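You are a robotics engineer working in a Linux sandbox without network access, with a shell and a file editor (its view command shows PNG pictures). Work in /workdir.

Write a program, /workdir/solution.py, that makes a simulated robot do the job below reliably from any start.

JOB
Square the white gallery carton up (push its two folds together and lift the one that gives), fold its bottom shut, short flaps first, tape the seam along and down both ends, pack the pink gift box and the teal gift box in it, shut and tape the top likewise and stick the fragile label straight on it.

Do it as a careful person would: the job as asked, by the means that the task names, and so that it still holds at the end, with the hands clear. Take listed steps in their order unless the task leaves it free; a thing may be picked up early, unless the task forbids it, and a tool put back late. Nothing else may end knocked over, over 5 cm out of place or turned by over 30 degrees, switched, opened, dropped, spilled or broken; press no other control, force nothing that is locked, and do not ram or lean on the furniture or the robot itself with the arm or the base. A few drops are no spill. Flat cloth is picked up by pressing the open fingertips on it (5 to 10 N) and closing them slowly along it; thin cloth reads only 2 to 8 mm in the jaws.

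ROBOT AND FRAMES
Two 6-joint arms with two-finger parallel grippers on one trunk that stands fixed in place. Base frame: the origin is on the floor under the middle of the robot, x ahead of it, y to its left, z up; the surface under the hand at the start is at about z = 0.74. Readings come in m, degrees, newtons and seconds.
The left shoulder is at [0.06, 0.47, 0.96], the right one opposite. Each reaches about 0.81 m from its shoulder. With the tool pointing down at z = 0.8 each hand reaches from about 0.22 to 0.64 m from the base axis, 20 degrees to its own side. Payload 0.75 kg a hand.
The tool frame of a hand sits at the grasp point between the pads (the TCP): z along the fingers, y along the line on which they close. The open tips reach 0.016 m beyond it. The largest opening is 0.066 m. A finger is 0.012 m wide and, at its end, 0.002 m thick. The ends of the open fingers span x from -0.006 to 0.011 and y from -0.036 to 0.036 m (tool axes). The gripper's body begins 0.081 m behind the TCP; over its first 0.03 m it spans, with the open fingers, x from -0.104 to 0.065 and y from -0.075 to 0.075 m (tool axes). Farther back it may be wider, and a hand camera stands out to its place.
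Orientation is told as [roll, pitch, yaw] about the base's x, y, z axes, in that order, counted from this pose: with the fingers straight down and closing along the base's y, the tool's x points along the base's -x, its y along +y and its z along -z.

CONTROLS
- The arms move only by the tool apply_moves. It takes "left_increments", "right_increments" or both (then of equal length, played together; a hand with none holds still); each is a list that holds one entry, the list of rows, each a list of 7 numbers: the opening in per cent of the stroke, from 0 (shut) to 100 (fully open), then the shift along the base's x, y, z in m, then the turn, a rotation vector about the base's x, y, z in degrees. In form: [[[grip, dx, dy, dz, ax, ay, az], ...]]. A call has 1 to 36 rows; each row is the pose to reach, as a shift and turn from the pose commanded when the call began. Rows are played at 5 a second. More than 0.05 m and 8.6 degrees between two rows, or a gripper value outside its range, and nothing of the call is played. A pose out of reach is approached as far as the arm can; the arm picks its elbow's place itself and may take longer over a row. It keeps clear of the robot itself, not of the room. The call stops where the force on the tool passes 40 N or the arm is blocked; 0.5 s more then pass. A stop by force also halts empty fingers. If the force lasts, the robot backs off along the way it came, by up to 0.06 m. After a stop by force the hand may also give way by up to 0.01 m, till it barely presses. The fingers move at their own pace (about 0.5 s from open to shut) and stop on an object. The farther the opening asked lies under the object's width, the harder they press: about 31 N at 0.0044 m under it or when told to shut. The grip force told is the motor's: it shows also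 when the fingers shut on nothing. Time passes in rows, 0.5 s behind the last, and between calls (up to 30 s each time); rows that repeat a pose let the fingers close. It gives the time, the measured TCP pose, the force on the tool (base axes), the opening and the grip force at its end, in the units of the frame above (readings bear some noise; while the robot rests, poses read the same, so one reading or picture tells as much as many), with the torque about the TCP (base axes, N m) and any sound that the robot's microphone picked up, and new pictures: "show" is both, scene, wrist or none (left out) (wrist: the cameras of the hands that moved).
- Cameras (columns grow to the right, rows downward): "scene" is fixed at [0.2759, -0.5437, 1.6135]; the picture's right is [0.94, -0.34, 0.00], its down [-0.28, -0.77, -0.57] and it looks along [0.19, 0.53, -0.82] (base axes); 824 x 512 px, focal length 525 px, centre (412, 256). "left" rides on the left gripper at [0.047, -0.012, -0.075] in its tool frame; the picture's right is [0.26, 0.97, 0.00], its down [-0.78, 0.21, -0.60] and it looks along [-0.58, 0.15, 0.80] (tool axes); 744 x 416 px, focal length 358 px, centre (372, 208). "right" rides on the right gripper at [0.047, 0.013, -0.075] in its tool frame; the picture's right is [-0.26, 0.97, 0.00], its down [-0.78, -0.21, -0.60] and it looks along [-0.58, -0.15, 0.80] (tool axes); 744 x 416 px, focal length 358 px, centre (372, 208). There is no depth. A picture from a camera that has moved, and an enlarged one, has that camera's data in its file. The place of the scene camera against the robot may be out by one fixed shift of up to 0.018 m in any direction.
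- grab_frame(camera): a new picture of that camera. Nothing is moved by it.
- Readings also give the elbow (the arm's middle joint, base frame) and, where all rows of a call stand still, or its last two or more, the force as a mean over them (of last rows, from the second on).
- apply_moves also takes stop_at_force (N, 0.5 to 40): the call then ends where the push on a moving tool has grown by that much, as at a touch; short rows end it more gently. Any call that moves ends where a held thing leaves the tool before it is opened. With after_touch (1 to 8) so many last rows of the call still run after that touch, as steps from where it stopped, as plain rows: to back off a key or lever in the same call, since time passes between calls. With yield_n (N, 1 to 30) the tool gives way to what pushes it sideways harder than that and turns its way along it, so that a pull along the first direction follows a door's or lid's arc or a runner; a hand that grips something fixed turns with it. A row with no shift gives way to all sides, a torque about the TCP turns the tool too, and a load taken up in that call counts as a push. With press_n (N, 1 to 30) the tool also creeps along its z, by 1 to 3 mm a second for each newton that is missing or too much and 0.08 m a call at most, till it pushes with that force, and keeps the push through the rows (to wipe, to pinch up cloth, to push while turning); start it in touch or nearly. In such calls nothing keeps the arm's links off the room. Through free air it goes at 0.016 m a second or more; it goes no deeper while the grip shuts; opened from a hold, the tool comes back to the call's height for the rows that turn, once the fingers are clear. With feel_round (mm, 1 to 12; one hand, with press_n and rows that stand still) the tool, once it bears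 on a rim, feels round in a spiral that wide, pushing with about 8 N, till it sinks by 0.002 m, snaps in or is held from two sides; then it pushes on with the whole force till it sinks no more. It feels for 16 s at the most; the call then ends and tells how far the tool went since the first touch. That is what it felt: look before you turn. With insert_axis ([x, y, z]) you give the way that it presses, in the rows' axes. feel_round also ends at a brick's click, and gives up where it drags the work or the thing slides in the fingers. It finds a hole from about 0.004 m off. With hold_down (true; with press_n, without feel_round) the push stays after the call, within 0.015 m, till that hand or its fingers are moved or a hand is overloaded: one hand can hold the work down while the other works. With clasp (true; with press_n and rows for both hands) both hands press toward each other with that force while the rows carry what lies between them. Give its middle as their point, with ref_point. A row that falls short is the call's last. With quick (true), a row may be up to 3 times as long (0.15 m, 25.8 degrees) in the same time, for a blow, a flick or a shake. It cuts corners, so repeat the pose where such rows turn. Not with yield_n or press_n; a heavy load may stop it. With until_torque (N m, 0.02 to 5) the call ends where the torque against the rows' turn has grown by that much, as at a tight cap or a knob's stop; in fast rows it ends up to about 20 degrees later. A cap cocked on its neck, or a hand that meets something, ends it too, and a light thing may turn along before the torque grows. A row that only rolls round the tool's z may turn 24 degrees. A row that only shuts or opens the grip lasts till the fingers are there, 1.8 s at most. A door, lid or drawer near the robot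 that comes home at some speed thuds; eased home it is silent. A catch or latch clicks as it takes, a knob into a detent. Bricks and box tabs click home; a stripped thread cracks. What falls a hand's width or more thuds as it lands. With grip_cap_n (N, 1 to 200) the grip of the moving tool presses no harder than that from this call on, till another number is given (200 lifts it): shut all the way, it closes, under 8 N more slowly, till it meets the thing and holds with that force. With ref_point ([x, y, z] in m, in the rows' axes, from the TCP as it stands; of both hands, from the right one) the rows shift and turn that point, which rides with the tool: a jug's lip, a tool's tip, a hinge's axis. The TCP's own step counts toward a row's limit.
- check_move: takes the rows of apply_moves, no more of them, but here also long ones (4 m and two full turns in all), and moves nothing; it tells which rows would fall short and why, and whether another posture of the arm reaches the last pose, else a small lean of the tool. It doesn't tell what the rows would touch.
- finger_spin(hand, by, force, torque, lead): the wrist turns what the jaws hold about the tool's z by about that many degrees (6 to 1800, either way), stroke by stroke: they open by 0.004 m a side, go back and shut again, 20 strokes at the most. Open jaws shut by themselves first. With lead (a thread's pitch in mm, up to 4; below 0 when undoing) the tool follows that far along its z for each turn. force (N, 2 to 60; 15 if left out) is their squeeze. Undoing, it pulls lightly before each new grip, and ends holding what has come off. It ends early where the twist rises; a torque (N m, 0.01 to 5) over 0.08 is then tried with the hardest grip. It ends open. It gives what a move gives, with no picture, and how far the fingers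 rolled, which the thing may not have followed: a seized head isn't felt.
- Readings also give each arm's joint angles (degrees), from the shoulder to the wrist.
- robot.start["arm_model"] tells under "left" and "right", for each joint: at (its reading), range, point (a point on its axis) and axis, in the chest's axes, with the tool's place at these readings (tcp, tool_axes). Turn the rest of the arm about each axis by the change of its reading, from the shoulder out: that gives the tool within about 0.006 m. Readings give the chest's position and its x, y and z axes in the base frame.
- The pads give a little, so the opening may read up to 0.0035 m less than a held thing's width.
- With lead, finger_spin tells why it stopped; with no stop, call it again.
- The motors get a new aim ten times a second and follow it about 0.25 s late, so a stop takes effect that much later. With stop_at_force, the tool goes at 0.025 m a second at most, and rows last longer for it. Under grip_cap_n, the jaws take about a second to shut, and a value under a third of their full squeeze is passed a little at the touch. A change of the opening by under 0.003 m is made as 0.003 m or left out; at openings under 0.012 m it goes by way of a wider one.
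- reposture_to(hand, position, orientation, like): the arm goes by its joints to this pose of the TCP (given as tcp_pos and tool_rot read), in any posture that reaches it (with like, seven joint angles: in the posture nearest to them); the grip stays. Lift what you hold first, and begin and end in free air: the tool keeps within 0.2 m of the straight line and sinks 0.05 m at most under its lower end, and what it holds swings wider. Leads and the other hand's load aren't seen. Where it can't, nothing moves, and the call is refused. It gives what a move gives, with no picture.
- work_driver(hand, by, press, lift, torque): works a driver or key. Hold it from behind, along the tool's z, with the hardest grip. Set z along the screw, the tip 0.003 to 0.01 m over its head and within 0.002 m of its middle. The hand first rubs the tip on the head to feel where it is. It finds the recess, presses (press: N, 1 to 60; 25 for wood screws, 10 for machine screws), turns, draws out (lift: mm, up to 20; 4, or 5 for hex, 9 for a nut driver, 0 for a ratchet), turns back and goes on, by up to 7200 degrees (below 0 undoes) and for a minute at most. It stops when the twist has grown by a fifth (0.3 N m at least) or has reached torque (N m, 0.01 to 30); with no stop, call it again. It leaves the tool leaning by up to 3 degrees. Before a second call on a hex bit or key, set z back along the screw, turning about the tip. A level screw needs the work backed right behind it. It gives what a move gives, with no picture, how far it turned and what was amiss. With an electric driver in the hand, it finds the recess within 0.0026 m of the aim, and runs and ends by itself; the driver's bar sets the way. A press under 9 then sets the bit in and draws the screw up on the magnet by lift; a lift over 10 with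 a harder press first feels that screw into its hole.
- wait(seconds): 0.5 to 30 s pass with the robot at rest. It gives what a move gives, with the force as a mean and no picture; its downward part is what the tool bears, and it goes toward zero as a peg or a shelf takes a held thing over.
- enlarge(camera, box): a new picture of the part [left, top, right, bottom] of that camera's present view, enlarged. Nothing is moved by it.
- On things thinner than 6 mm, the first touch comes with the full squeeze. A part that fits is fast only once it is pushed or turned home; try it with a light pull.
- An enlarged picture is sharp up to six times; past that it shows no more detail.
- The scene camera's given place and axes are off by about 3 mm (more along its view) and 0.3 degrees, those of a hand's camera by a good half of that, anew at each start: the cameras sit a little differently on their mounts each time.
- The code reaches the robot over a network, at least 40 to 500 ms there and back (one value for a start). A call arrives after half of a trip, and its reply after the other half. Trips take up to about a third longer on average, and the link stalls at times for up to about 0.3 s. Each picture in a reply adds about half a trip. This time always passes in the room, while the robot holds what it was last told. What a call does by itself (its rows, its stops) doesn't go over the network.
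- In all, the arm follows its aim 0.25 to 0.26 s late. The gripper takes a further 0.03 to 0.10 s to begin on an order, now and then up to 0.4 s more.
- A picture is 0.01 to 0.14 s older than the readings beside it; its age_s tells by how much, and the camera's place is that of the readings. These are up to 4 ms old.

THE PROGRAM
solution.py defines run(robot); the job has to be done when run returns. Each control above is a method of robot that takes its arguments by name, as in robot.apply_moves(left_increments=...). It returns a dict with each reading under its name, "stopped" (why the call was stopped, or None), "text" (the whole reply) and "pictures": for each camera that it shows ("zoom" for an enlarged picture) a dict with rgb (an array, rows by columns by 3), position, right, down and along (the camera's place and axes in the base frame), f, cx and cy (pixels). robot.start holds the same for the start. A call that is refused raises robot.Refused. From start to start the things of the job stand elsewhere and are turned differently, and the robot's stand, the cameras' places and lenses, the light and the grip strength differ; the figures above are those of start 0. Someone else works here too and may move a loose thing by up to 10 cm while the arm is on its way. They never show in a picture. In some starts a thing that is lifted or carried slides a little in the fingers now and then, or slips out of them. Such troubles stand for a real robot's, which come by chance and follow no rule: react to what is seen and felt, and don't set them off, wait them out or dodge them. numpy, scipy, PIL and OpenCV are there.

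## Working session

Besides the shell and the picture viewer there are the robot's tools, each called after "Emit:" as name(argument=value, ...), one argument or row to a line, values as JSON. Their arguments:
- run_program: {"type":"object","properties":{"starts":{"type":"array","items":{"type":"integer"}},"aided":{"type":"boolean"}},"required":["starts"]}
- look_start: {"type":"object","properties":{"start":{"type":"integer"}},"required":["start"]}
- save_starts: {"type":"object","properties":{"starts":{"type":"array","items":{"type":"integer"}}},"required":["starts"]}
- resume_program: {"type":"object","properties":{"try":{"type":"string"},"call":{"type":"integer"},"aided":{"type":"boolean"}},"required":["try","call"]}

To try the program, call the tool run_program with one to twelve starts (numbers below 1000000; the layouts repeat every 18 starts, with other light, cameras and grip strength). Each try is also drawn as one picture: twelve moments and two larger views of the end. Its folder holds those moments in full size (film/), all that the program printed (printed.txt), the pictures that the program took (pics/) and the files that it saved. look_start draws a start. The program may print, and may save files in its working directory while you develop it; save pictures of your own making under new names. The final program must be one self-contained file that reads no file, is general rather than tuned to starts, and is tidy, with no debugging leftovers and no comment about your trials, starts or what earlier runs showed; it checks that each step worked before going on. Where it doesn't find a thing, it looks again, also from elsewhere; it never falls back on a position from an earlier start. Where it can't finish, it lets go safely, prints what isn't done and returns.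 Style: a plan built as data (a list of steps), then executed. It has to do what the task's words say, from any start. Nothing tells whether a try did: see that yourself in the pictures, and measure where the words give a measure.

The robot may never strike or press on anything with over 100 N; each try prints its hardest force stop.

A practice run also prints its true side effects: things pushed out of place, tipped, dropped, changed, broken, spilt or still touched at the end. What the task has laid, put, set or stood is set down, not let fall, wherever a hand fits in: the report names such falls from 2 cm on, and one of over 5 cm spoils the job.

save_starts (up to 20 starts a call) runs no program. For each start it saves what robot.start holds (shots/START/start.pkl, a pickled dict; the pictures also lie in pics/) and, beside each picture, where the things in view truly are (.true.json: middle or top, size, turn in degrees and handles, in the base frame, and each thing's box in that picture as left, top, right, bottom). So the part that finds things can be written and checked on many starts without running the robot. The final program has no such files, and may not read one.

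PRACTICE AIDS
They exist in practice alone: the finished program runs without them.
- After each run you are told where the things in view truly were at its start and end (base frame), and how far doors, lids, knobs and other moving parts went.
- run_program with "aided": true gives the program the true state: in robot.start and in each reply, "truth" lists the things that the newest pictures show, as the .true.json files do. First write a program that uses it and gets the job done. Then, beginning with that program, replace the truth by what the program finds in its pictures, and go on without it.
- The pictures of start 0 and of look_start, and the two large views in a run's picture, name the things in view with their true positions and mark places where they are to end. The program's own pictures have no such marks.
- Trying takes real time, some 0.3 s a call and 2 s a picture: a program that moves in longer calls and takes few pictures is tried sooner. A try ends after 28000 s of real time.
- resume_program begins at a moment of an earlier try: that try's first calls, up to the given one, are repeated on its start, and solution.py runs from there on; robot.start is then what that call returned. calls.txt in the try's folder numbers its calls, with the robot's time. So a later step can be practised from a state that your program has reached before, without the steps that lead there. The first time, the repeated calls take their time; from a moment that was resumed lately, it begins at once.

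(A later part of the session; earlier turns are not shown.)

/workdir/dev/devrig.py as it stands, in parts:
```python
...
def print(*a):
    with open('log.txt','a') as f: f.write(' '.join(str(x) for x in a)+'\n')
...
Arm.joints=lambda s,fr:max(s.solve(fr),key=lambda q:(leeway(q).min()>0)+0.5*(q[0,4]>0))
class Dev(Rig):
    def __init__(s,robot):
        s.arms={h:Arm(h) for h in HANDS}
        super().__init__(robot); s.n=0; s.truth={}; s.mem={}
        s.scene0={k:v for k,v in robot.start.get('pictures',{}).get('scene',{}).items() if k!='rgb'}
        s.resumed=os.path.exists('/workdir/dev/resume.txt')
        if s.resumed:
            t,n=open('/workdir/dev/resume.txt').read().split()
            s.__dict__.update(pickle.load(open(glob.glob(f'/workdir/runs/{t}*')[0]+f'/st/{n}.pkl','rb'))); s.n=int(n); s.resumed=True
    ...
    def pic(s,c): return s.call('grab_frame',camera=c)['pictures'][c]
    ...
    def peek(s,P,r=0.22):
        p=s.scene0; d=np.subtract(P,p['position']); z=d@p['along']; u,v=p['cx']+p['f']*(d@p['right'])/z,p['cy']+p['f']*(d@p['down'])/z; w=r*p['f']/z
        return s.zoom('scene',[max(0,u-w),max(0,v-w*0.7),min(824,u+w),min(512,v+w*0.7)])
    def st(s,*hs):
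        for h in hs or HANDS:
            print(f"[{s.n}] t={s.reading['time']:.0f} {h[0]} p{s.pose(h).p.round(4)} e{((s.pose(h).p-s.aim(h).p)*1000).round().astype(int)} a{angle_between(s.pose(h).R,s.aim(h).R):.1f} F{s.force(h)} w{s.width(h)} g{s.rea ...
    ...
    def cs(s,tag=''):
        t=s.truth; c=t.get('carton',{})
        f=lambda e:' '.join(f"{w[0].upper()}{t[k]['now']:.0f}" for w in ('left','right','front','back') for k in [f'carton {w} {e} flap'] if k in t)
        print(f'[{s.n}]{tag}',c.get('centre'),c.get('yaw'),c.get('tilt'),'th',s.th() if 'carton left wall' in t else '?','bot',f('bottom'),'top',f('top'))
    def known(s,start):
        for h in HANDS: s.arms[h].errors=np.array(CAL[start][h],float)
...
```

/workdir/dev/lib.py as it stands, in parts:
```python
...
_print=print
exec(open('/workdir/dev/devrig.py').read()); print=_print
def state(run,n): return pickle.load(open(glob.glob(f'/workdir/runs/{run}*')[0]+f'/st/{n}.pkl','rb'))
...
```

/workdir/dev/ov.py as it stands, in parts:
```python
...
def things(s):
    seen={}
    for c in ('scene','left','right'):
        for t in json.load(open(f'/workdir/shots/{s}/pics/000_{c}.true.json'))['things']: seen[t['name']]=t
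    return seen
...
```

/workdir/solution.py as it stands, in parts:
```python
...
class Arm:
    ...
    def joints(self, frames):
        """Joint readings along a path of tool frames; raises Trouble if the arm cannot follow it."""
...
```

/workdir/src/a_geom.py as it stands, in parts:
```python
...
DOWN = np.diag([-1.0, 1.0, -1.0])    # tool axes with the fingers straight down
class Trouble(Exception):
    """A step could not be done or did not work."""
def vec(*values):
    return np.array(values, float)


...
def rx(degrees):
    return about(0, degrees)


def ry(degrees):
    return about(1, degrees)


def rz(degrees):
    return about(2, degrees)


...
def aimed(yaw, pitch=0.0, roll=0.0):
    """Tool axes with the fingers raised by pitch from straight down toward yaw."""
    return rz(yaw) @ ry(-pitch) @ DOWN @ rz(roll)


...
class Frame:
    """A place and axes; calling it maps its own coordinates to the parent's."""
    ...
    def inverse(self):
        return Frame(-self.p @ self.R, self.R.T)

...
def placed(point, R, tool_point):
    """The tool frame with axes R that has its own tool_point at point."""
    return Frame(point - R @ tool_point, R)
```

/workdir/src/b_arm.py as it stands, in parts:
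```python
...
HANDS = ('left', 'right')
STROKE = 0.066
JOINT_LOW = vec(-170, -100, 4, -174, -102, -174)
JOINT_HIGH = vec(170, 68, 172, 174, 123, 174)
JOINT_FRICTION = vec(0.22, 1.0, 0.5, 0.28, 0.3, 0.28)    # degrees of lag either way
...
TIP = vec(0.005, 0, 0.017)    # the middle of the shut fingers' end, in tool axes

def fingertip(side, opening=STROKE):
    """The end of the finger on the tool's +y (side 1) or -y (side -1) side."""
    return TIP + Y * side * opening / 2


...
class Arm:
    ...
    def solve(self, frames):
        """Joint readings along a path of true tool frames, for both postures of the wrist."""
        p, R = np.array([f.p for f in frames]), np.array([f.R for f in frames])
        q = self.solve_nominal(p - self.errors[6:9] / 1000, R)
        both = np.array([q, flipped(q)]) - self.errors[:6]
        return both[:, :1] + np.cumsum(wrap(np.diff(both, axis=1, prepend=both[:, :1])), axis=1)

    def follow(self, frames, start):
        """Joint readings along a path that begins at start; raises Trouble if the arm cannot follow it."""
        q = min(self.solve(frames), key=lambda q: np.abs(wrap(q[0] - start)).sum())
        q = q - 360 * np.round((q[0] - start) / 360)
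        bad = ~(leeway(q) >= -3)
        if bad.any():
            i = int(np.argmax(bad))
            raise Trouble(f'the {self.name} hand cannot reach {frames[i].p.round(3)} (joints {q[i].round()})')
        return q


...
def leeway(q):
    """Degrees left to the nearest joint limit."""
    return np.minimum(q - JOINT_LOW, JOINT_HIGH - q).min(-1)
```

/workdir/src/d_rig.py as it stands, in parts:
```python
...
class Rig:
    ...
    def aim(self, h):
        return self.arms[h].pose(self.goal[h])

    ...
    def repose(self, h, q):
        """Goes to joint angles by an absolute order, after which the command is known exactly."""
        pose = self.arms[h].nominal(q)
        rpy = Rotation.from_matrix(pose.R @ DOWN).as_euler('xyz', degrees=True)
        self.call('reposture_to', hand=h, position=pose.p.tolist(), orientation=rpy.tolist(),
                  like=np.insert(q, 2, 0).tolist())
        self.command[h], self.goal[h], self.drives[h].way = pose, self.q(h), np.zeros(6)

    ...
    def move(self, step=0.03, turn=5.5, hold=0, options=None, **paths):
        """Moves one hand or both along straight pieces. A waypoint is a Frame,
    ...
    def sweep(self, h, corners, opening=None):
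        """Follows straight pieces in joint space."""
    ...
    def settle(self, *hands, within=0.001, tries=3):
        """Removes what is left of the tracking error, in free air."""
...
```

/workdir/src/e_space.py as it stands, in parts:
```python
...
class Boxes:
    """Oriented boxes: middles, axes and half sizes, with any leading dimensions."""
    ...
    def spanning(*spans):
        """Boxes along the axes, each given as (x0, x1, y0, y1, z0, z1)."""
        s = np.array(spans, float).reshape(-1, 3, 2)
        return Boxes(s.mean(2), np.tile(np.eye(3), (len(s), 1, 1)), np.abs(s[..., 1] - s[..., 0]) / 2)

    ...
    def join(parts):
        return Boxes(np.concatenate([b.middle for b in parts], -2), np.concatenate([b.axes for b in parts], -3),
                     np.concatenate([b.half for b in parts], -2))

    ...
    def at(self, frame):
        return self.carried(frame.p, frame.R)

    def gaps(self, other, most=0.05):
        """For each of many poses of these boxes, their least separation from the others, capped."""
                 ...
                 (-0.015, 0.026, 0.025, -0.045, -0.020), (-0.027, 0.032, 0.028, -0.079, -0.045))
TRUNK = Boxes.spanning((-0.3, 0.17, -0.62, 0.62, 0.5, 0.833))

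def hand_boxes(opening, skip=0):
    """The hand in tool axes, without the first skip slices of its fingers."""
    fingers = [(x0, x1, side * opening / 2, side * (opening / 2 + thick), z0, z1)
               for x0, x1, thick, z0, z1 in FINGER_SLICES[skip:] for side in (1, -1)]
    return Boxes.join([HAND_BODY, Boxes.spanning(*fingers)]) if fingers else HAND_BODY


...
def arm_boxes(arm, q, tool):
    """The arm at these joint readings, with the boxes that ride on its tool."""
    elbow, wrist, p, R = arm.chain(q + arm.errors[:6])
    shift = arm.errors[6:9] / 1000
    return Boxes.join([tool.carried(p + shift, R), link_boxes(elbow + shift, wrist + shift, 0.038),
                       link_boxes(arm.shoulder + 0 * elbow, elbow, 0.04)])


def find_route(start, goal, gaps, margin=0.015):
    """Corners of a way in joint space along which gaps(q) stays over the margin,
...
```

```bash
cd /workdir; python3 - <<'E'
s=open('src/b_arm.py').read()
s=s.replace("vec(-170, -100, 4, -174, -102, -174)","vec(-173, -102, 4, -173, -103, -173)").replace("vec(170, 68, 172, 174, 123, 174)","vec(173, 68, 176, 173, 124, 173)").replace("leeway(q) >= -3","leeway(q) >= -1")
open('src/b_arm.py','w').write(s)
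E
cat > src/f_mover.py <<'E'
class Mover(Rig):
    """Finds postures and ways for the hands among the things on the table."""

    def __init__(self, robot):
        super().__init__(robot)
        self.things = {}                          # name: anything with a boxes() method
        self.loads = {h: None for h in HANDS}     # boxes that ride on a tool, in its axes

    def tool(self, h, opening=None, skip=0):
        hand = hand_boxes(self.opening[h] if opening is None else opening, skip)
        return hand if self.loads[h] is None else Boxes.join([hand, self.loads[h]])

    def surroundings(self, h, ignore=()):
        parts = [TRUNK] + [thing.boxes() for name, thing in self.things.items() if name not in ignore]
        if 'table' not in ignore:
            parts.append(TABLE)
        if other(h) not in ignore:
            parts.append(arm_boxes(self.arms[other(h)], self.goal[other(h)], self.tool(other(h))))
        return Boxes.join(parts)

    def rate(self, h, frames, tool, around):
        """The better wrist posture for a path, as (score, joints, boxes); a score under 0 rules it out."""
        best = -np.inf, None, None
        for q in self.arms[h].solve(frames):
            if not leeway(q).min() > 1:
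                continue
            ease = min(leeway(q).min() / 12, (np.abs(q[:, 4]).min() - 8) / 15, (q[:, 2].min() - 22) / 22)
            if ease < 0:
                continue
            boxes = arm_boxes(self.arms[h], q, tool)
            score = min(1, ease, boxes.gaps(around, 0.02).min() / 0.015)
            score *= 1 - np.abs(q[0] - self.goal[h]).sum() / 4000
            if score > best[0]:
                best = score, q, boxes
        return best

    def choose(self, h, path, options, opening=None, ignore=(), skip=2, keep=None):
        """Rates path(*option) for all options; gives the best as (option, joints), or the ranking's head."""
        tool, around = self.tool(h, opening, skip), self.surroundings(h, ignore)
        rated = [(self.rate(h, path(*option), tool, around), i, option) for i, option in enumerate(options)]
        rated = [(score * (1 - 0.15 * i / len(rated)), option, q, boxes)
                 for (score, q, boxes), i, option in rated if score > 0]
        if not rated:
            raise Trouble(f'the {h} hand has no posture for {path.__name__.replace("_", " ")}')
        rated.sort(key=lambda r: -r[0])
        return rated[:keep] if keep else rated[0][1:3]

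    def travel(self, h, q, opening=None, ignore=()):
        """Goes to these joint readings round whatever is in the way."""
        tool = self.tool(h, max(self.opening[h], opening or 0))
        around = self.surroundings(h, ignore)
        route = find_route(self.goal[h], q, lambda rows: arm_boxes(self.arms[h], rows, tool).gaps(around, 0.02))
        stopped = self.sweep(h, route, opening)
        if stopped:
            raise Trouble(f'the {h} arm was stopped on its way: {stopped}')

    def reach(self, h, frame, opening=None, ignore=()):
        def its_next_place():
            return [frame]
        self.travel(h, self.choose(h, its_next_place, [()], opening, ignore)[1][0], opening, ignore)


E
python3 - <<'E'
s=open('/workdir/src/e_space.py').read()
s=s.replace("TRUNK = Boxes","TABLE_TOP = 0.74\nTABLE = Boxes.spanning((0.17, 1.3, -1, 1, 0.6, TABLE_TOP))\nTRUNK = Boxes")
open('/workdir/src/e_space.py','w').write(s)
s=open('/workdir/src/b_arm.py').read()
s=s.replace("def fingertip(","def other(hand):\n    return HANDS[hand == 'left']\n\n\ndef fingertip(")
open('/workdir/src/b_arm.py','w').write(s)
s=open('/workdir/dev/devrig.py').read()
s=s.replace("class Dev(Rig):","class Dev(Mover):")
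s+='''
def load_truth(g):
    t=g.truth; F=lambda k:Frame([*t[k]['centre'][:2],TABLE_TOP],rz(t[k]['yaw']))
    for k,n in (('pink gift box','pink'),('teal gift box','teal')):
        if k in t: g.things[n]=Thing(F(k),GIFT_SHAPE)
    if 'label feeder' in t: g.things['feeder']=Thing(F('label feeder'),FEEDER_SHAPE)
    if 'red tape gun' in t and t['red tape gun']['tilt']<2 and t['red tape gun']['centre'][2]<0.772: g.things['gun']=Thing(F('red tape gun')+Z*0.029,GUN_SHAPE)
    if 'board' not in g.things: c=t['carton']['centre']; g.things['board']=Thing(Frame(vec(c[0]+0.26,c[1]-0.08,TABLE_TOP)),BOARD_SHAPE)
'''
open('/workdir/dev/devrig.py','w').write(s)
E
cat > src/g_things.py <<'E'
# ------------------------------------------------------------------ things

LENGTH, WIDTH, HEIGHT = 0.2, 0.14, 0.1       # the carton, between its creases
FLAP, CARD = 0.07, 0.0035
GIFT = vec(0.125, 0.056, 0.034)
GIFT_SHAPE = Boxes.spanning((-GIFT[0] / 2, GIFT[0] / 2, -GIFT[1] / 2, GIFT[1] / 2, 0, GIFT[2]))
FEEDER_TOP = 0.075
FEEDER_SHAPE = Boxes.spanning((-0.06, 0.06, -0.059, 0.059, 0, FEEDER_TOP),
                              (-0.038, 0.038, -0.085, -0.059, FEEDER_TOP - 0.004, FEEDER_TOP))
BOARD_SHAPE = Boxes.spanning((0, 0.2, -0.23, 0.23, 0, 0.09), (0.03, 0.2, -0.23, 0.23, 0.09, 0.18),
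                             (0.06, 0.2, -0.23, 0.23, 0.18, 0.27))
# The tape gun, lying on its side: x toward the nose, z along the rollers.
GUN_ROLL, GUN_ROLLER, ROLLER_RADIUS = vec(0.038, 0.0085, 0), vec(0.143, -0.0515, 0), 0.012
GUN_HANDLE_Y = -0.017
GUN_SHAPE = Boxes.spanning((-0.154, -0.024, -0.028, -0.006, -0.02, 0.02), (-0.016, 0.092, -0.03, 0.047, -0.029, 0.029),
                           (0, 0.076, -0.046, 0.063, -0.029, 0.029), (0.09, 0.134, -0.055, 0, -0.029, 0.026),
                           (0.131, 0.155, -0.0635, -0.0395, -0.029, 0.026))


class Thing:
    """A rigid thing: its frame and its shape in that frame."""

    def __init__(self, frame, shape):
        self.frame, self.shape = frame, shape

    def boxes(self):
        return self.shape.at(self.frame)


class Tube:
    """The carton before it is stood up. Its frame lies in the middle of the lowest wall:
    x from the bottom flaps to the top flaps, y toward the left fold, z into the tube."""

    def __init__(self, frame, angle=2.0):
        self.frame, self.angle = frame, angle

    def shape(self):
        ends = (-HEIGHT / 2 - FLAP, HEIGHT / 2 + FLAP)
        rise = rx(-self.angle)
        parts = [Boxes.spanning((*ends, -LENGTH / 2, LENGTH / 2, -CARD, 0)),
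                 Boxes.spanning((*ends, -LENGTH / 2, LENGTH / 2, 0, CARD)).at(Frame(rise @ Y * -WIDTH)),
                 Boxes.spanning((*ends, -WIDTH, 0, 0, CARD)).at(Frame(Y * LENGTH / 2, rise)),
                 Boxes.spanning((*ends, -WIDTH, 0, -CARD, 0)).at(Frame(-Y * LENGTH / 2, rise))]
        return Boxes.join(parts)

    def boxes(self):
        return self.shape().at(self.frame)


class Carton:
    """The standing carton. Its frame lies in the middle of the upper rim, x along the seam.
    A side is 0, 90, 180 or 270: the heading of a wall's outer face. Flap angles count inward from upright."""

    def __init__(self, frame, height):
        self.frame, self.height = frame, height
        self.flaps = {side: 0.0 for side in (0, 90, 180, 270)}

    @staticmethod
    def crease(side):
        """A flap's crease in the carton's frame, x pointing outward."""
        short = side % 180 == 0
        return Frame(rz(side) @ vec((LENGTH if short else WIDTH) / 2 + CARD / 2, 0, -0.004 * short), rz(side))

    def flap(self, side, angle=None):
        """A flap's frame in the room: z from its crease to its edge, x out of its outer face."""
        return self.frame @ self.crease(side) @ Frame(vec(0, 0, 0), ry(-(self.flaps[side] if angle is None else angle)))

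    def boxes(self):
        parts = []
        for side in self.flaps:
            half = (WIDTH if side % 180 == 0 else LENGTH) / 2
            wall = Boxes.spanning((-CARD / 2, CARD / 2, -half - CARD, half + CARD, -self.height, 0))
            parts += [wall.at(self.frame @ self.crease(side)),
                      Boxes.spanning((-CARD / 2, CARD / 2, 0.003 - half, half - 0.003, 0, FLAP)).at(self.flap(side))]
        return Boxes.join(parts)


E
cat > dev/e16.py <<'E'
def experiment(g):
    g.known(6)
    c=np.array(g.truth['carton']['centre']); c[2]=0.74
    g.repose('right',g.arms['right'].joints([Frame(vec(0.4,-0.4,1.0),DOWN)])[0]); g.pic('right')
    g.repose('left',g.arms['left'].joints([Frame(vec(0.4,0.2,1.0),DOWN)])[0])
    load_truth(g); g.things['carton']=Tube(Frame(c+Z*CARD))
    G=g.things['gun'].frame
    held=Frame(vec(-0.055,GUN_HANDLE_Y,0.0),aimed(0,40,0))   # tool in the gun's frame
    T=G@held; back=T-T.R[:,2]*0.07
    g.reach('right',back); g.move(right=T,step=0.015); g.settle('right'); g.st('right')
    g.move(right=0.0,hold=3); g.st('right'); print(g.truth['red tape gun'])
    del g.things['gun']; g.loads['right']=GUN_SHAPE.at(held.inverse())
    g.move(right=T+Z*0.1,step=0.015); g.st('right'); g.pic('right'); print(g.truth['red tape gun'])
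    psi=160
    def gun(p,phi):
        Tv=rz(psi)@X; R=np.column_stack([-Z,-Tv,np.cross(Z,Tv)])@rz(-phi)
        return placed(p,R,GUN_ROLLER)@held
    p0=c+vec(0.07,-0.17,0.0121+ROLLER_RADIUS)
    g.reach('right',gun(p0+Z*0.04,-20)); g.settle('right'); g.st('right'); g.pic('right'); print(g.truth['red tape gun'])
    g.reach('left',placed(c+vec(0,-0.0,0.04),aimed(-70,40),TIP)); g.move(left=placed(c+vec(0,-0.0,0.002),aimed(-70,40),TIP),step=0.01); g.st('left')
    g.peek(p0+Z*0.1)
    g.move(right=gun(p0-Z*0.005,-20),step=0.005); g.st('right'); g.cs()
    p1=p0+rz(psi)@X*0.12
    g.move(right=gun(p1-Z*0.005,-20),step=0.008); g.st('right'); g.cs(); g.pic('right'); g.peek(p0,0.15); print(list(g.truth))
E
dev/mk dev/e16.py
```

```text
dry ok
```

Emit:
run_program(
  starts=[6],
  aided=true,
)

```text
start 6: the program ran to its end; ended at 36 s after 22 calls; force stops 0; side effects: pk carton left is still touched; pk gun is still touched; picture: runs/034_start6/film.png
truly, at the start (base frame, m): white gallery carton middle [0.47, -0.02, 0.742], turned -90.0 degrees; pink gift box middle [0.379, 0.22, 0.757], turned -93.0 degrees; white gallery carton inside top [0.425, -0.02, 0.813], turned -90.0 degrees; teal gift box middle [0.473, 0.229, 0.757], turned -105.0 degrees; fragile label middle [0.585, 0.26, 0.815], turned -93.0 degrees; white gallery carton front bottom flap middle [0.384, -0.02, 0.742], turned to 0.0 degrees (shut 90.0, open 0.0); white gallery carton left bottom flap middle [0.388, 0.01, 0.748], turned to 0.0 degrees (shut 90.0, open 0.0); white gallery carton back bottom flap middle [0.384, -0.16, 0.751], turned to 0.0 degrees (shut 90.0, open 0.0); label feeder middle [0.611, 0.259, 0.777], turned -93.0 degrees; white gallery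 carton right bottom flap middle [0.388, -0.19, 0.744], turned to -0.0 degrees (shut 90.0, open 0.0); white gallery carton left wall middle [0.47, 0.01, 0.748], turned to 2.0 degrees (shut 90.0, open 0.0); white gallery carton back wall middle [0.47, -0.16, 0.751], turned to 178.0 degrees (shut 90.0, open 0.0); white gallery carton right wall middle [0.47, -0.19, 0.744], turned to 2.0 degrees (shut 90.0, open 0.0); white gallery carton left top flap middle [0.552, 0.01, 0.748], turned to 0.0 degrees (shut 90.0, open 0.0); white gallery carton front top flap middle [0.556, -0.02, 0.742], turned to 0.0 degrees (shut 90.0, open 0.0); white gallery carton back top flap middle [0.556, -0.16, 0.751], turned to 0.0 degrees (shut 90.0, open 0.0)
truly, at the end (base frame, m): white gallery carton middle [0.472, -0.023, 0.742], turned -90.0 degrees; pink gift box middle [0.379, 0.22, 0.757], turned -93.0 degrees; white gallery carton inside top [0.428, -0.023, 0.813], turned -90.0 degrees; teal gift box middle [0.473, 0.229, 0.757], turned -105.0 degrees; fragile label middle [0.585, 0.26, 0.815], turned -93.0 degrees; white gallery carton left wall middle [0.472, 0.007, 0.748], turned to 2.0 degrees (shut 90.0, open 0.0); red tape gun middle [0.428, -0.152, 0.915], turned -19.0 degrees; white gallery carton left bottom flap middle [0.39, 0.007, 0.748], turned to 0.0 degrees (shut 90.0, open 0.0); white gallery carton front bottom flap middle [0.386, -0.023, 0.742], turned to 0.0 degrees (shut 90.0, open 0.0); white gallery carton left top flap middle [0.555, 0.007, 0.748], turned to 0.0 degrees (shut 90.0, open 0.0); white gallery carton front top flap middle [0.558, -0.023, 0.742], turned to 0.0 degrees (shut 90.0, open 0.0); white gallery carton back wall middle [0.472, -0.163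, 0.751], turned to 178.0 degrees (shut 90.0, open 0.0); white gallery carton back bottom flap middle [0.386, -0.163, 0.751], turned to 0.0 degrees (shut 90.0, open 0.0); white gallery carton back top flap middle [0.558, -0.163, 0.75], turned to 0.5 degrees (shut 90.0, open 0.0); white gallery carton right wall middle [0.472, -0.193, 0.744], turned to 2.0 degrees (shut 90.0, open 0.0); white gallery carton right bottom flap middle [0.39, -0.193, 0.744], turned to -0.0 degrees (shut 90.0, open 0.0)
truly, parts that move: white gallery carton front bottom flap turns from 90 (shut) to 0 (open) degrees: 0 at the start, 0 to 0 on the way, 0 at the end; white gallery carton left bottom flap turns from 90 (shut) to 0 (open) degrees: 0 at the start, 0 to 0 on the way, 0 at the end; white gallery carton back bottom flap turns from 90 (shut) to 0 (open) degrees: 0 at the start, 0 to 0 on the way, 0 at the end; white gallery carton right bottom flap turns from 90 (shut) to 0 (open) degrees: -0 at the start, -0 to -0 on the way, -0 at the end; white gallery carton left wall turns from 90 (shut) to 0 (open) degrees: 2 at the start, 2 to 2 on the way, 2 at the end; white gallery carton back wall turns from 90 (shut) to 0 (open) degrees: 178 at the start, 178 to 178 on the way, 178 at the end; white gallery carton right wall turns from 90 (shut) to 0 (open) degrees: 2 at the start, 2 to 2 on the way, 2 at the end; white gallery carton left top flap turns from 90 (shut) to 0 (open) degrees: 0 at the start, 0 to 0 on the way, 0 at the end
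```

```bash
cd /workdir; dev/see 5 2 0.9
```

```text
[7] t=10 r p[ 0.4516 -0.48    0.7691] e[ 0 -1  0] a0.2 F[ 5.6 -2.7 -9.6] w0.066 g0.1
[8] t=12 r p[ 0.4512 -0.4792  0.7691] e[-1  0  0] a0.3 F[ 7.1 -1.1 -2.2] w0.0218 g20.0
{'name': 'red tape gun', 'centre': [0.503, -0.452, 0.769], 'size': [0.307, 0.125, 0.058], 'yaw': 9.0, 'tilt': 0, 'foot_top_z': [0.74, 0.798], 'handles': [[0.414, -0.485, 0.769]]}
[9] t=14 r p[ 0.4478 -0.4785  0.86  ] e[-4  1 -9] a1.2 F[ 3.2 -0.8 -7.4] w0.0218 g20.4
{'name': 'red tape gun', 'centre': [0.5, -0.451, 0.859], 'size': [0.307, 0.125, 0.058], 'yaw': 10.0, 'tilt': 1, 'foot_top_z': [0.826, 0.892], 'handles': [[0.411, -0.485, 0.862]]}
[14] t=23 r p[ 0.5077 -0.1791  1.0007] e[ 1 -1 -1] a0.3 F[ 3.6  0.8 -9.6] w0.0218 g20.2
{'name': 'red tape gun', 'centre': [0.54, -0.193, 0.952], 'size': [0.307, 0.125, 0.058], 'yaw': -20.0, 'tilt': 90, 'foot_top_z': [0.787, 1.118], 'handles': [[0.495, -0.177, 1.035]]}
[17] t=28 l p[ 0.4692 -0.0159  0.7696] e[ 2 -3 11] a1.1 F[-9.   8.9  9.9] w0.066 g0.1
[19] t=31 r p[ 0.5095 -0.1793  0.9624] e[ 3 -1  5] a0.9 F[1.5 0.4 6.6] w0.0218 g19.8
[19] [0.472, -0.023, 0.742] -90.0 0 th 2.0 bot L0 R-0 F0 B0 top L0 R-0 F0 B0
[20] t=35 r p[ 0.3958 -0.1381  0.9623] e[ 2 -1  5] a0.9 F[ 9.6  6.8 -3.3] w0.0218 g19.9
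[20] [0.472, -0.023, 0.742] -90.0 0 th 2.0 bot L0 R-0 F0 B0 top L0 R-0 F0 B0
['carton', 'pink gift box', 'carton inside', 'teal gift box', 'fragile label', 'carton front bottom flap', 'carton left bottom flap', 'carton back bottom flap', 'label feeder', 'carton right bottom flap', 'carton left wall', 'carton back wall', 'carton right wall', 'carton left top flap', 'carton front top flap', 'carton back top flap', 'red tape gun', 'carton right top flap']
end call 22
```

View /workdir/pics/m.png

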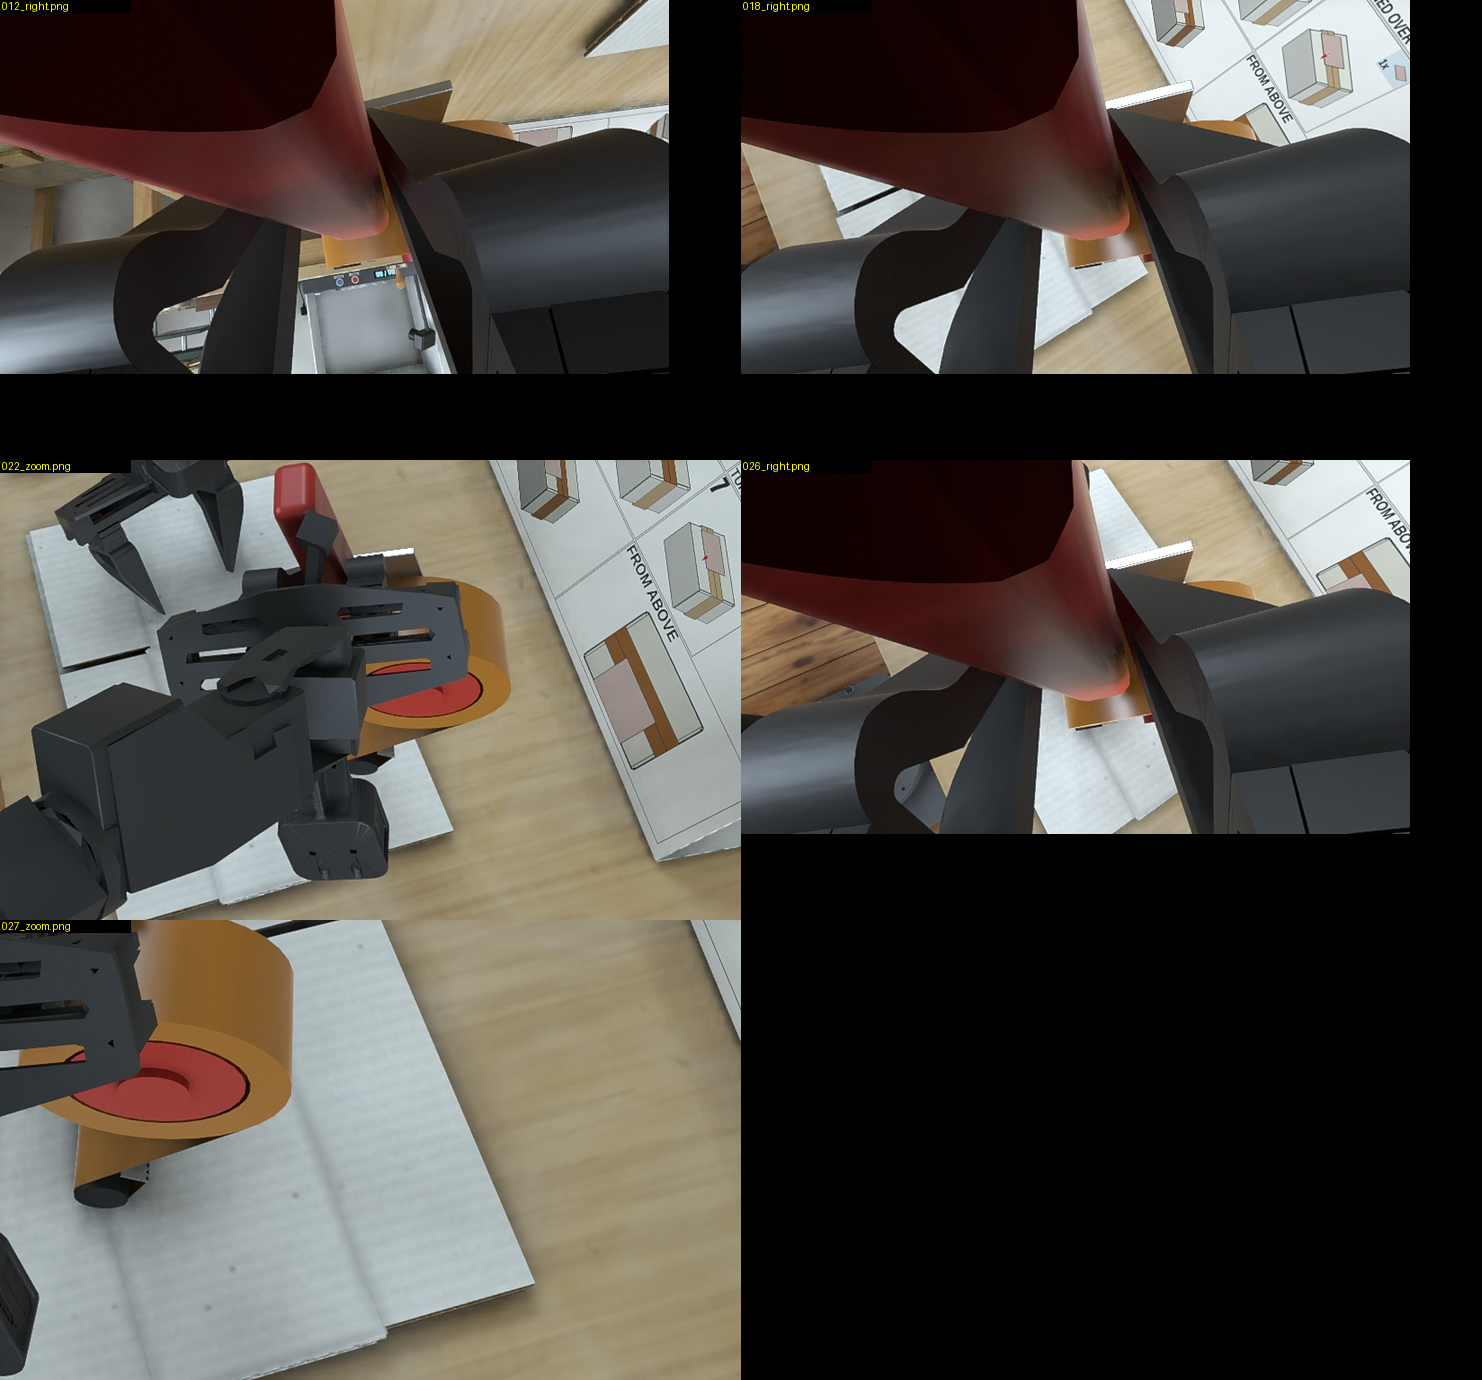

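```bash
cd /workdir; cat > dev/e17.py <<'E'
def experiment(g):
    c=np.array(g.truth['carton']['centre']); c[2]=0.74
    held=Frame(vec(-0.055,GUN_HANDLE_Y,0.0),aimed(0,40,0))
    psi=160; Tv=rz(psi)@X
    def gun(p,phi):
        R=np.column_stack([-Z,-Tv,np.cross(Z,Tv)])@rz(-phi)
        return placed(p,R,GUN_ROLLER)@held
    p0=c+vec(0.04,-0.17,0.0121+ROLLER_RADIUS)
    for phi,d in ((-20,0.014),(-55,0.012),(32,0.012)):
        g.move(right=g.aim('right')+Z*0.04); g.move(right=gun(p0+Z*0.02,phi)); g.settle('right'); g.st('right')
        g.move(right=gun(p0-Z*d,phi),step=0.005,hold=6); g.st('right')
        g.move(right=gun(p0+Tv*0.06-Z*d,phi),step=0.005); g.st('right'); g.peek(p0+Z*0.02,0.12)
        print(g.truth['red tape gun'])
    g.move(right=g.aim('right')+Z*0.04); g.peek(p0+Z*0.02,0.12)
E
dev/mk dev/e17.py 034 22
```

```text
dry ok
TROUBLE the right hand cannot reach [ 0.397 -0.151  0.953] (joints [ 45.   3. 131. 187.  14. -56.]) [10]
```

Emit:
resume_program(
  try="034_start6",
  call=22,
  aided=true,
)

```text
start 6: the program ran to its end; ended at 49 s after 9 calls; force stops 0; side effects: pk carton left is still touched; pk gun is still touched; picture: runs/035_start6/film.png
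truly, at the start (base frame, m): white gallery carton middle [0.47, -0.02, 0.742], turned -90.0 degrees; pink gift box middle [0.379, 0.22, 0.757], turned -93.0 degrees; white gallery carton inside top [0.425, -0.02, 0.813], turned -90.0 degrees; teal gift box middle [0.473, 0.229, 0.757], turned -105.0 degrees; fragile label middle [0.585, 0.26, 0.815], turned -93.0 degrees; white gallery carton front bottom flap middle [0.384, -0.02, 0.742], turned to 0.0 degrees (shut 90.0, open 0.0); white gallery carton left bottom flap middle [0.388, 0.01, 0.748], turned to 0.0 degrees (shut 90.0, open 0.0); white gallery carton back bottom flap middle [0.384, -0.16, 0.751], turned to 0.0 degrees (shut 90.0, open 0.0); label feeder middle [0.611, 0.259, 0.777], turned -93.0 degrees; white gallery carton right bottom flap middle [0.388, -0.19, 0.744], turned to -0.0 degrees (shut 90.0, open 0.0); white gallery carton left wall middle [0.47, 0.01, 0.748], turned to 2.0 degrees (shut 90.0, open 0.0); white gallery carton back wall middle [0.47, -0.16, 0.751], turned to 178.0 degrees (shut 90.0, open 0.0); white gallery carton right wall middle [0.47, -0.19, 0.744], turned to 2.0 degrees (shut 90.0, open 0.0); white gallery carton left top flap middle [0.552, 0.01, 0.748], turned to 0.0 degrees (shut 90.0, open 0.0); white gallery carton front top flap middle [0.556, -0.02, 0.742], turned to 0.0 degrees (shut 90.0, open 0.0); white gallery carton back top flap middle [0.556, -0.16, 0.751], turned to 0.0 degrees (shut 90.0, open 0.0)
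truly, at the end (base frame, m): white gallery carton middle [0.473, -0.024, 0.742], turned -90.0 degrees; pink gift box middle [0.379, 0.22, 0.757], turned -93.0 degrees; teal gift box middle [0.473, 0.229, 0.757], turned -105.0 degrees; fragile label middle [0.585, 0.26, 0.815], turned -93.0 degrees; white gallery carton left wall middle [0.473, 0.006, 0.748], turned to 2.0 degrees (shut 90.0, open 0.0); red tape gun middle [0.455, -0.175, 0.94], turned -22.0 degrees; white gallery carton left bottom flap middle [0.39, 0.006, 0.748], turned to 0.0 degrees (shut 90.0, open 0.0); white gallery carton front bottom flap middle [0.386, -0.024, 0.742], turned to 0.0 degrees (shut 90.0, open 0.0); white gallery carton left top flap middle [0.555, 0.006, 0.748], turned to 0.0 degrees (shut 90.0, open 0.0); white gallery carton front top flap middle [0.559, -0.024, 0.742], turned to 0.0 degrees (shut 90.0, open 0.0); white gallery carton back wall middle [0.473, -0.164, 0.751], turned to 178.0 degrees (shut 90.0, open 0.0); white gallery carton back bottom flap middle [0.386, -0.164, 0.751], turned to 0.0 degrees (shut 90.0, open 0.0); white gallery carton back top flap middle [0.559, -0.164, 0.75], turned to 0.5 degrees (shut 90.0, open 0.0); white gallery carton right wall middle [0.473, -0.194, 0.744], turned to 2.0 degrees (shut 90.0, open 0.0); white gallery carton right bottom flap middle [0.39, -0.194, 0.744], turned to -0.0 degrees (shut 90.0, open 0.0); white gallery carton right top flap middle [0.555, -0.194, 0.744], turned to -0.1 degrees (shut 90.0, open 0.0)
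truly, parts that move: white gallery carton front bottom flap turns from 90 (shut) to 0 (open) degrees: 0 at the start, 0 to 0 on the way, 0 at the end; white gallery carton left bottom flap turns from 90 (shut) to 0 (open) degrees: 0 at the start, 0 to 0 on the way, 0 at the end; white gallery carton back bottom flap turns from 90 (shut) to 0 (open) degrees: 0 at the start, 0 to 0 on the way, 0 at the end; white gallery carton right bottom flap turns from 90 (shut) to 0 (open) degrees: -0 at the start, -0 to -0 on the way, -0 at the end; white gallery carton left wall turns from 90 (shut) to 0 (open) degrees: 2 at the start, 2 to 2 on the way, 2 at the end; white gallery carton back wall turns from 90 (shut) to 0 (open) degrees: 178 at the start, 178 to 178 on the way, 178 at the end; white gallery carton right wall turns from 90 (shut) to 0 (open) degrees: 2 at the start, 2 to 2 on the way, 2 at the end; white gallery carton left top flap turns from 90 (shut) to 0 (open) degrees: 0 at the start, 0 to 0 on the way, 0 at the end
```

```bash
cd /workdir; dev/see 4 2 0.7
```

```text
[27] t=41 r p[ 0.4791 -0.18    0.984 ] e[0 1 2] a0.2 F[12.5  4.8 -5.7] w0.0218 g19.8
[28] t=44 r p[ 0.4817 -0.1781  0.9612] e[ 3  3 13] a2.0 F[ 0.  -0.5  9.3] w0.0218 g20.3
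[29] t=47 r p[ 0.426  -0.1592  0.9611] e[ 4  1 13] a2.2 F[ 9.6  3.8 -1.2] w0.0218 g19.8
{'name': 'red tape gun', 'centre': [0.459, -0.173, 0.914], 'size': [0.307, 0.125, 0.058], 'yaw': -19.0, 'tilt': 90, 'foot_top_z': [0.749, 1.08], 'handles': [[0.412, -0.156, 0.995]]}
TROUBLE the right hand cannot reach [ 0.397 -0.151  0.953] (joints [ 45.   3. 131. 187.  14. -56.]) [10]
end call 31
```

View /workdir/pics/m.png

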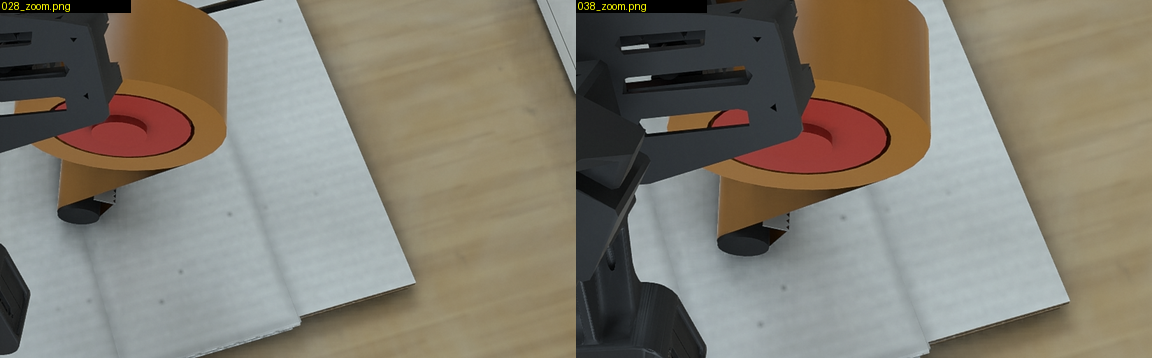

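```bash
cd /workdir; cat > dev/e17.py <<'E'
def experiment(g):
    c=np.array(g.truth['carton']['centre']); c[2]=0.74
    held=Frame(vec(-0.055,GUN_HANDLE_Y,0.0),aimed(0,40,0))
    def gun(p,phi):
        R=np.column_stack([-Z,-Tv,np.cross(Z,Tv)])@rz(-phi)
        return placed(p,R,GUN_ROLLER)@held
    p0=c+vec(0.04,-0.17,0.0121+ROLLER_RADIUS)
    for psi,phi,d in ((160,36,0.012),(180,-55,0.02)):
        Tv=rz(psi)@X
        g.move(right=g.aim('right')+Z*0.04); g.reach('right',gun(p0+Z*0.02,phi)); g.settle('right'); g.st('right'); print(g.goal['right'].round())
        g.move(right=gun(p0-Z*d,phi),step=0.005,hold=6); g.st('right')
        g.move(right=gun(p0+Tv*0.06-Z*d,phi),step=0.005); g.st('right'); g.peek(p0+Z*0.02,0.12)
        print(g.truth['red tape gun'])
    g.move(right=g.aim('right')+Z*0.04); g.peek(p0+Z*0.02,0.12)
E
V=v dev/mk dev/e17.py 034 22
```

```text
dry ok
TROUBLE the right hand has no posture for its next place [10]
end call 23
```

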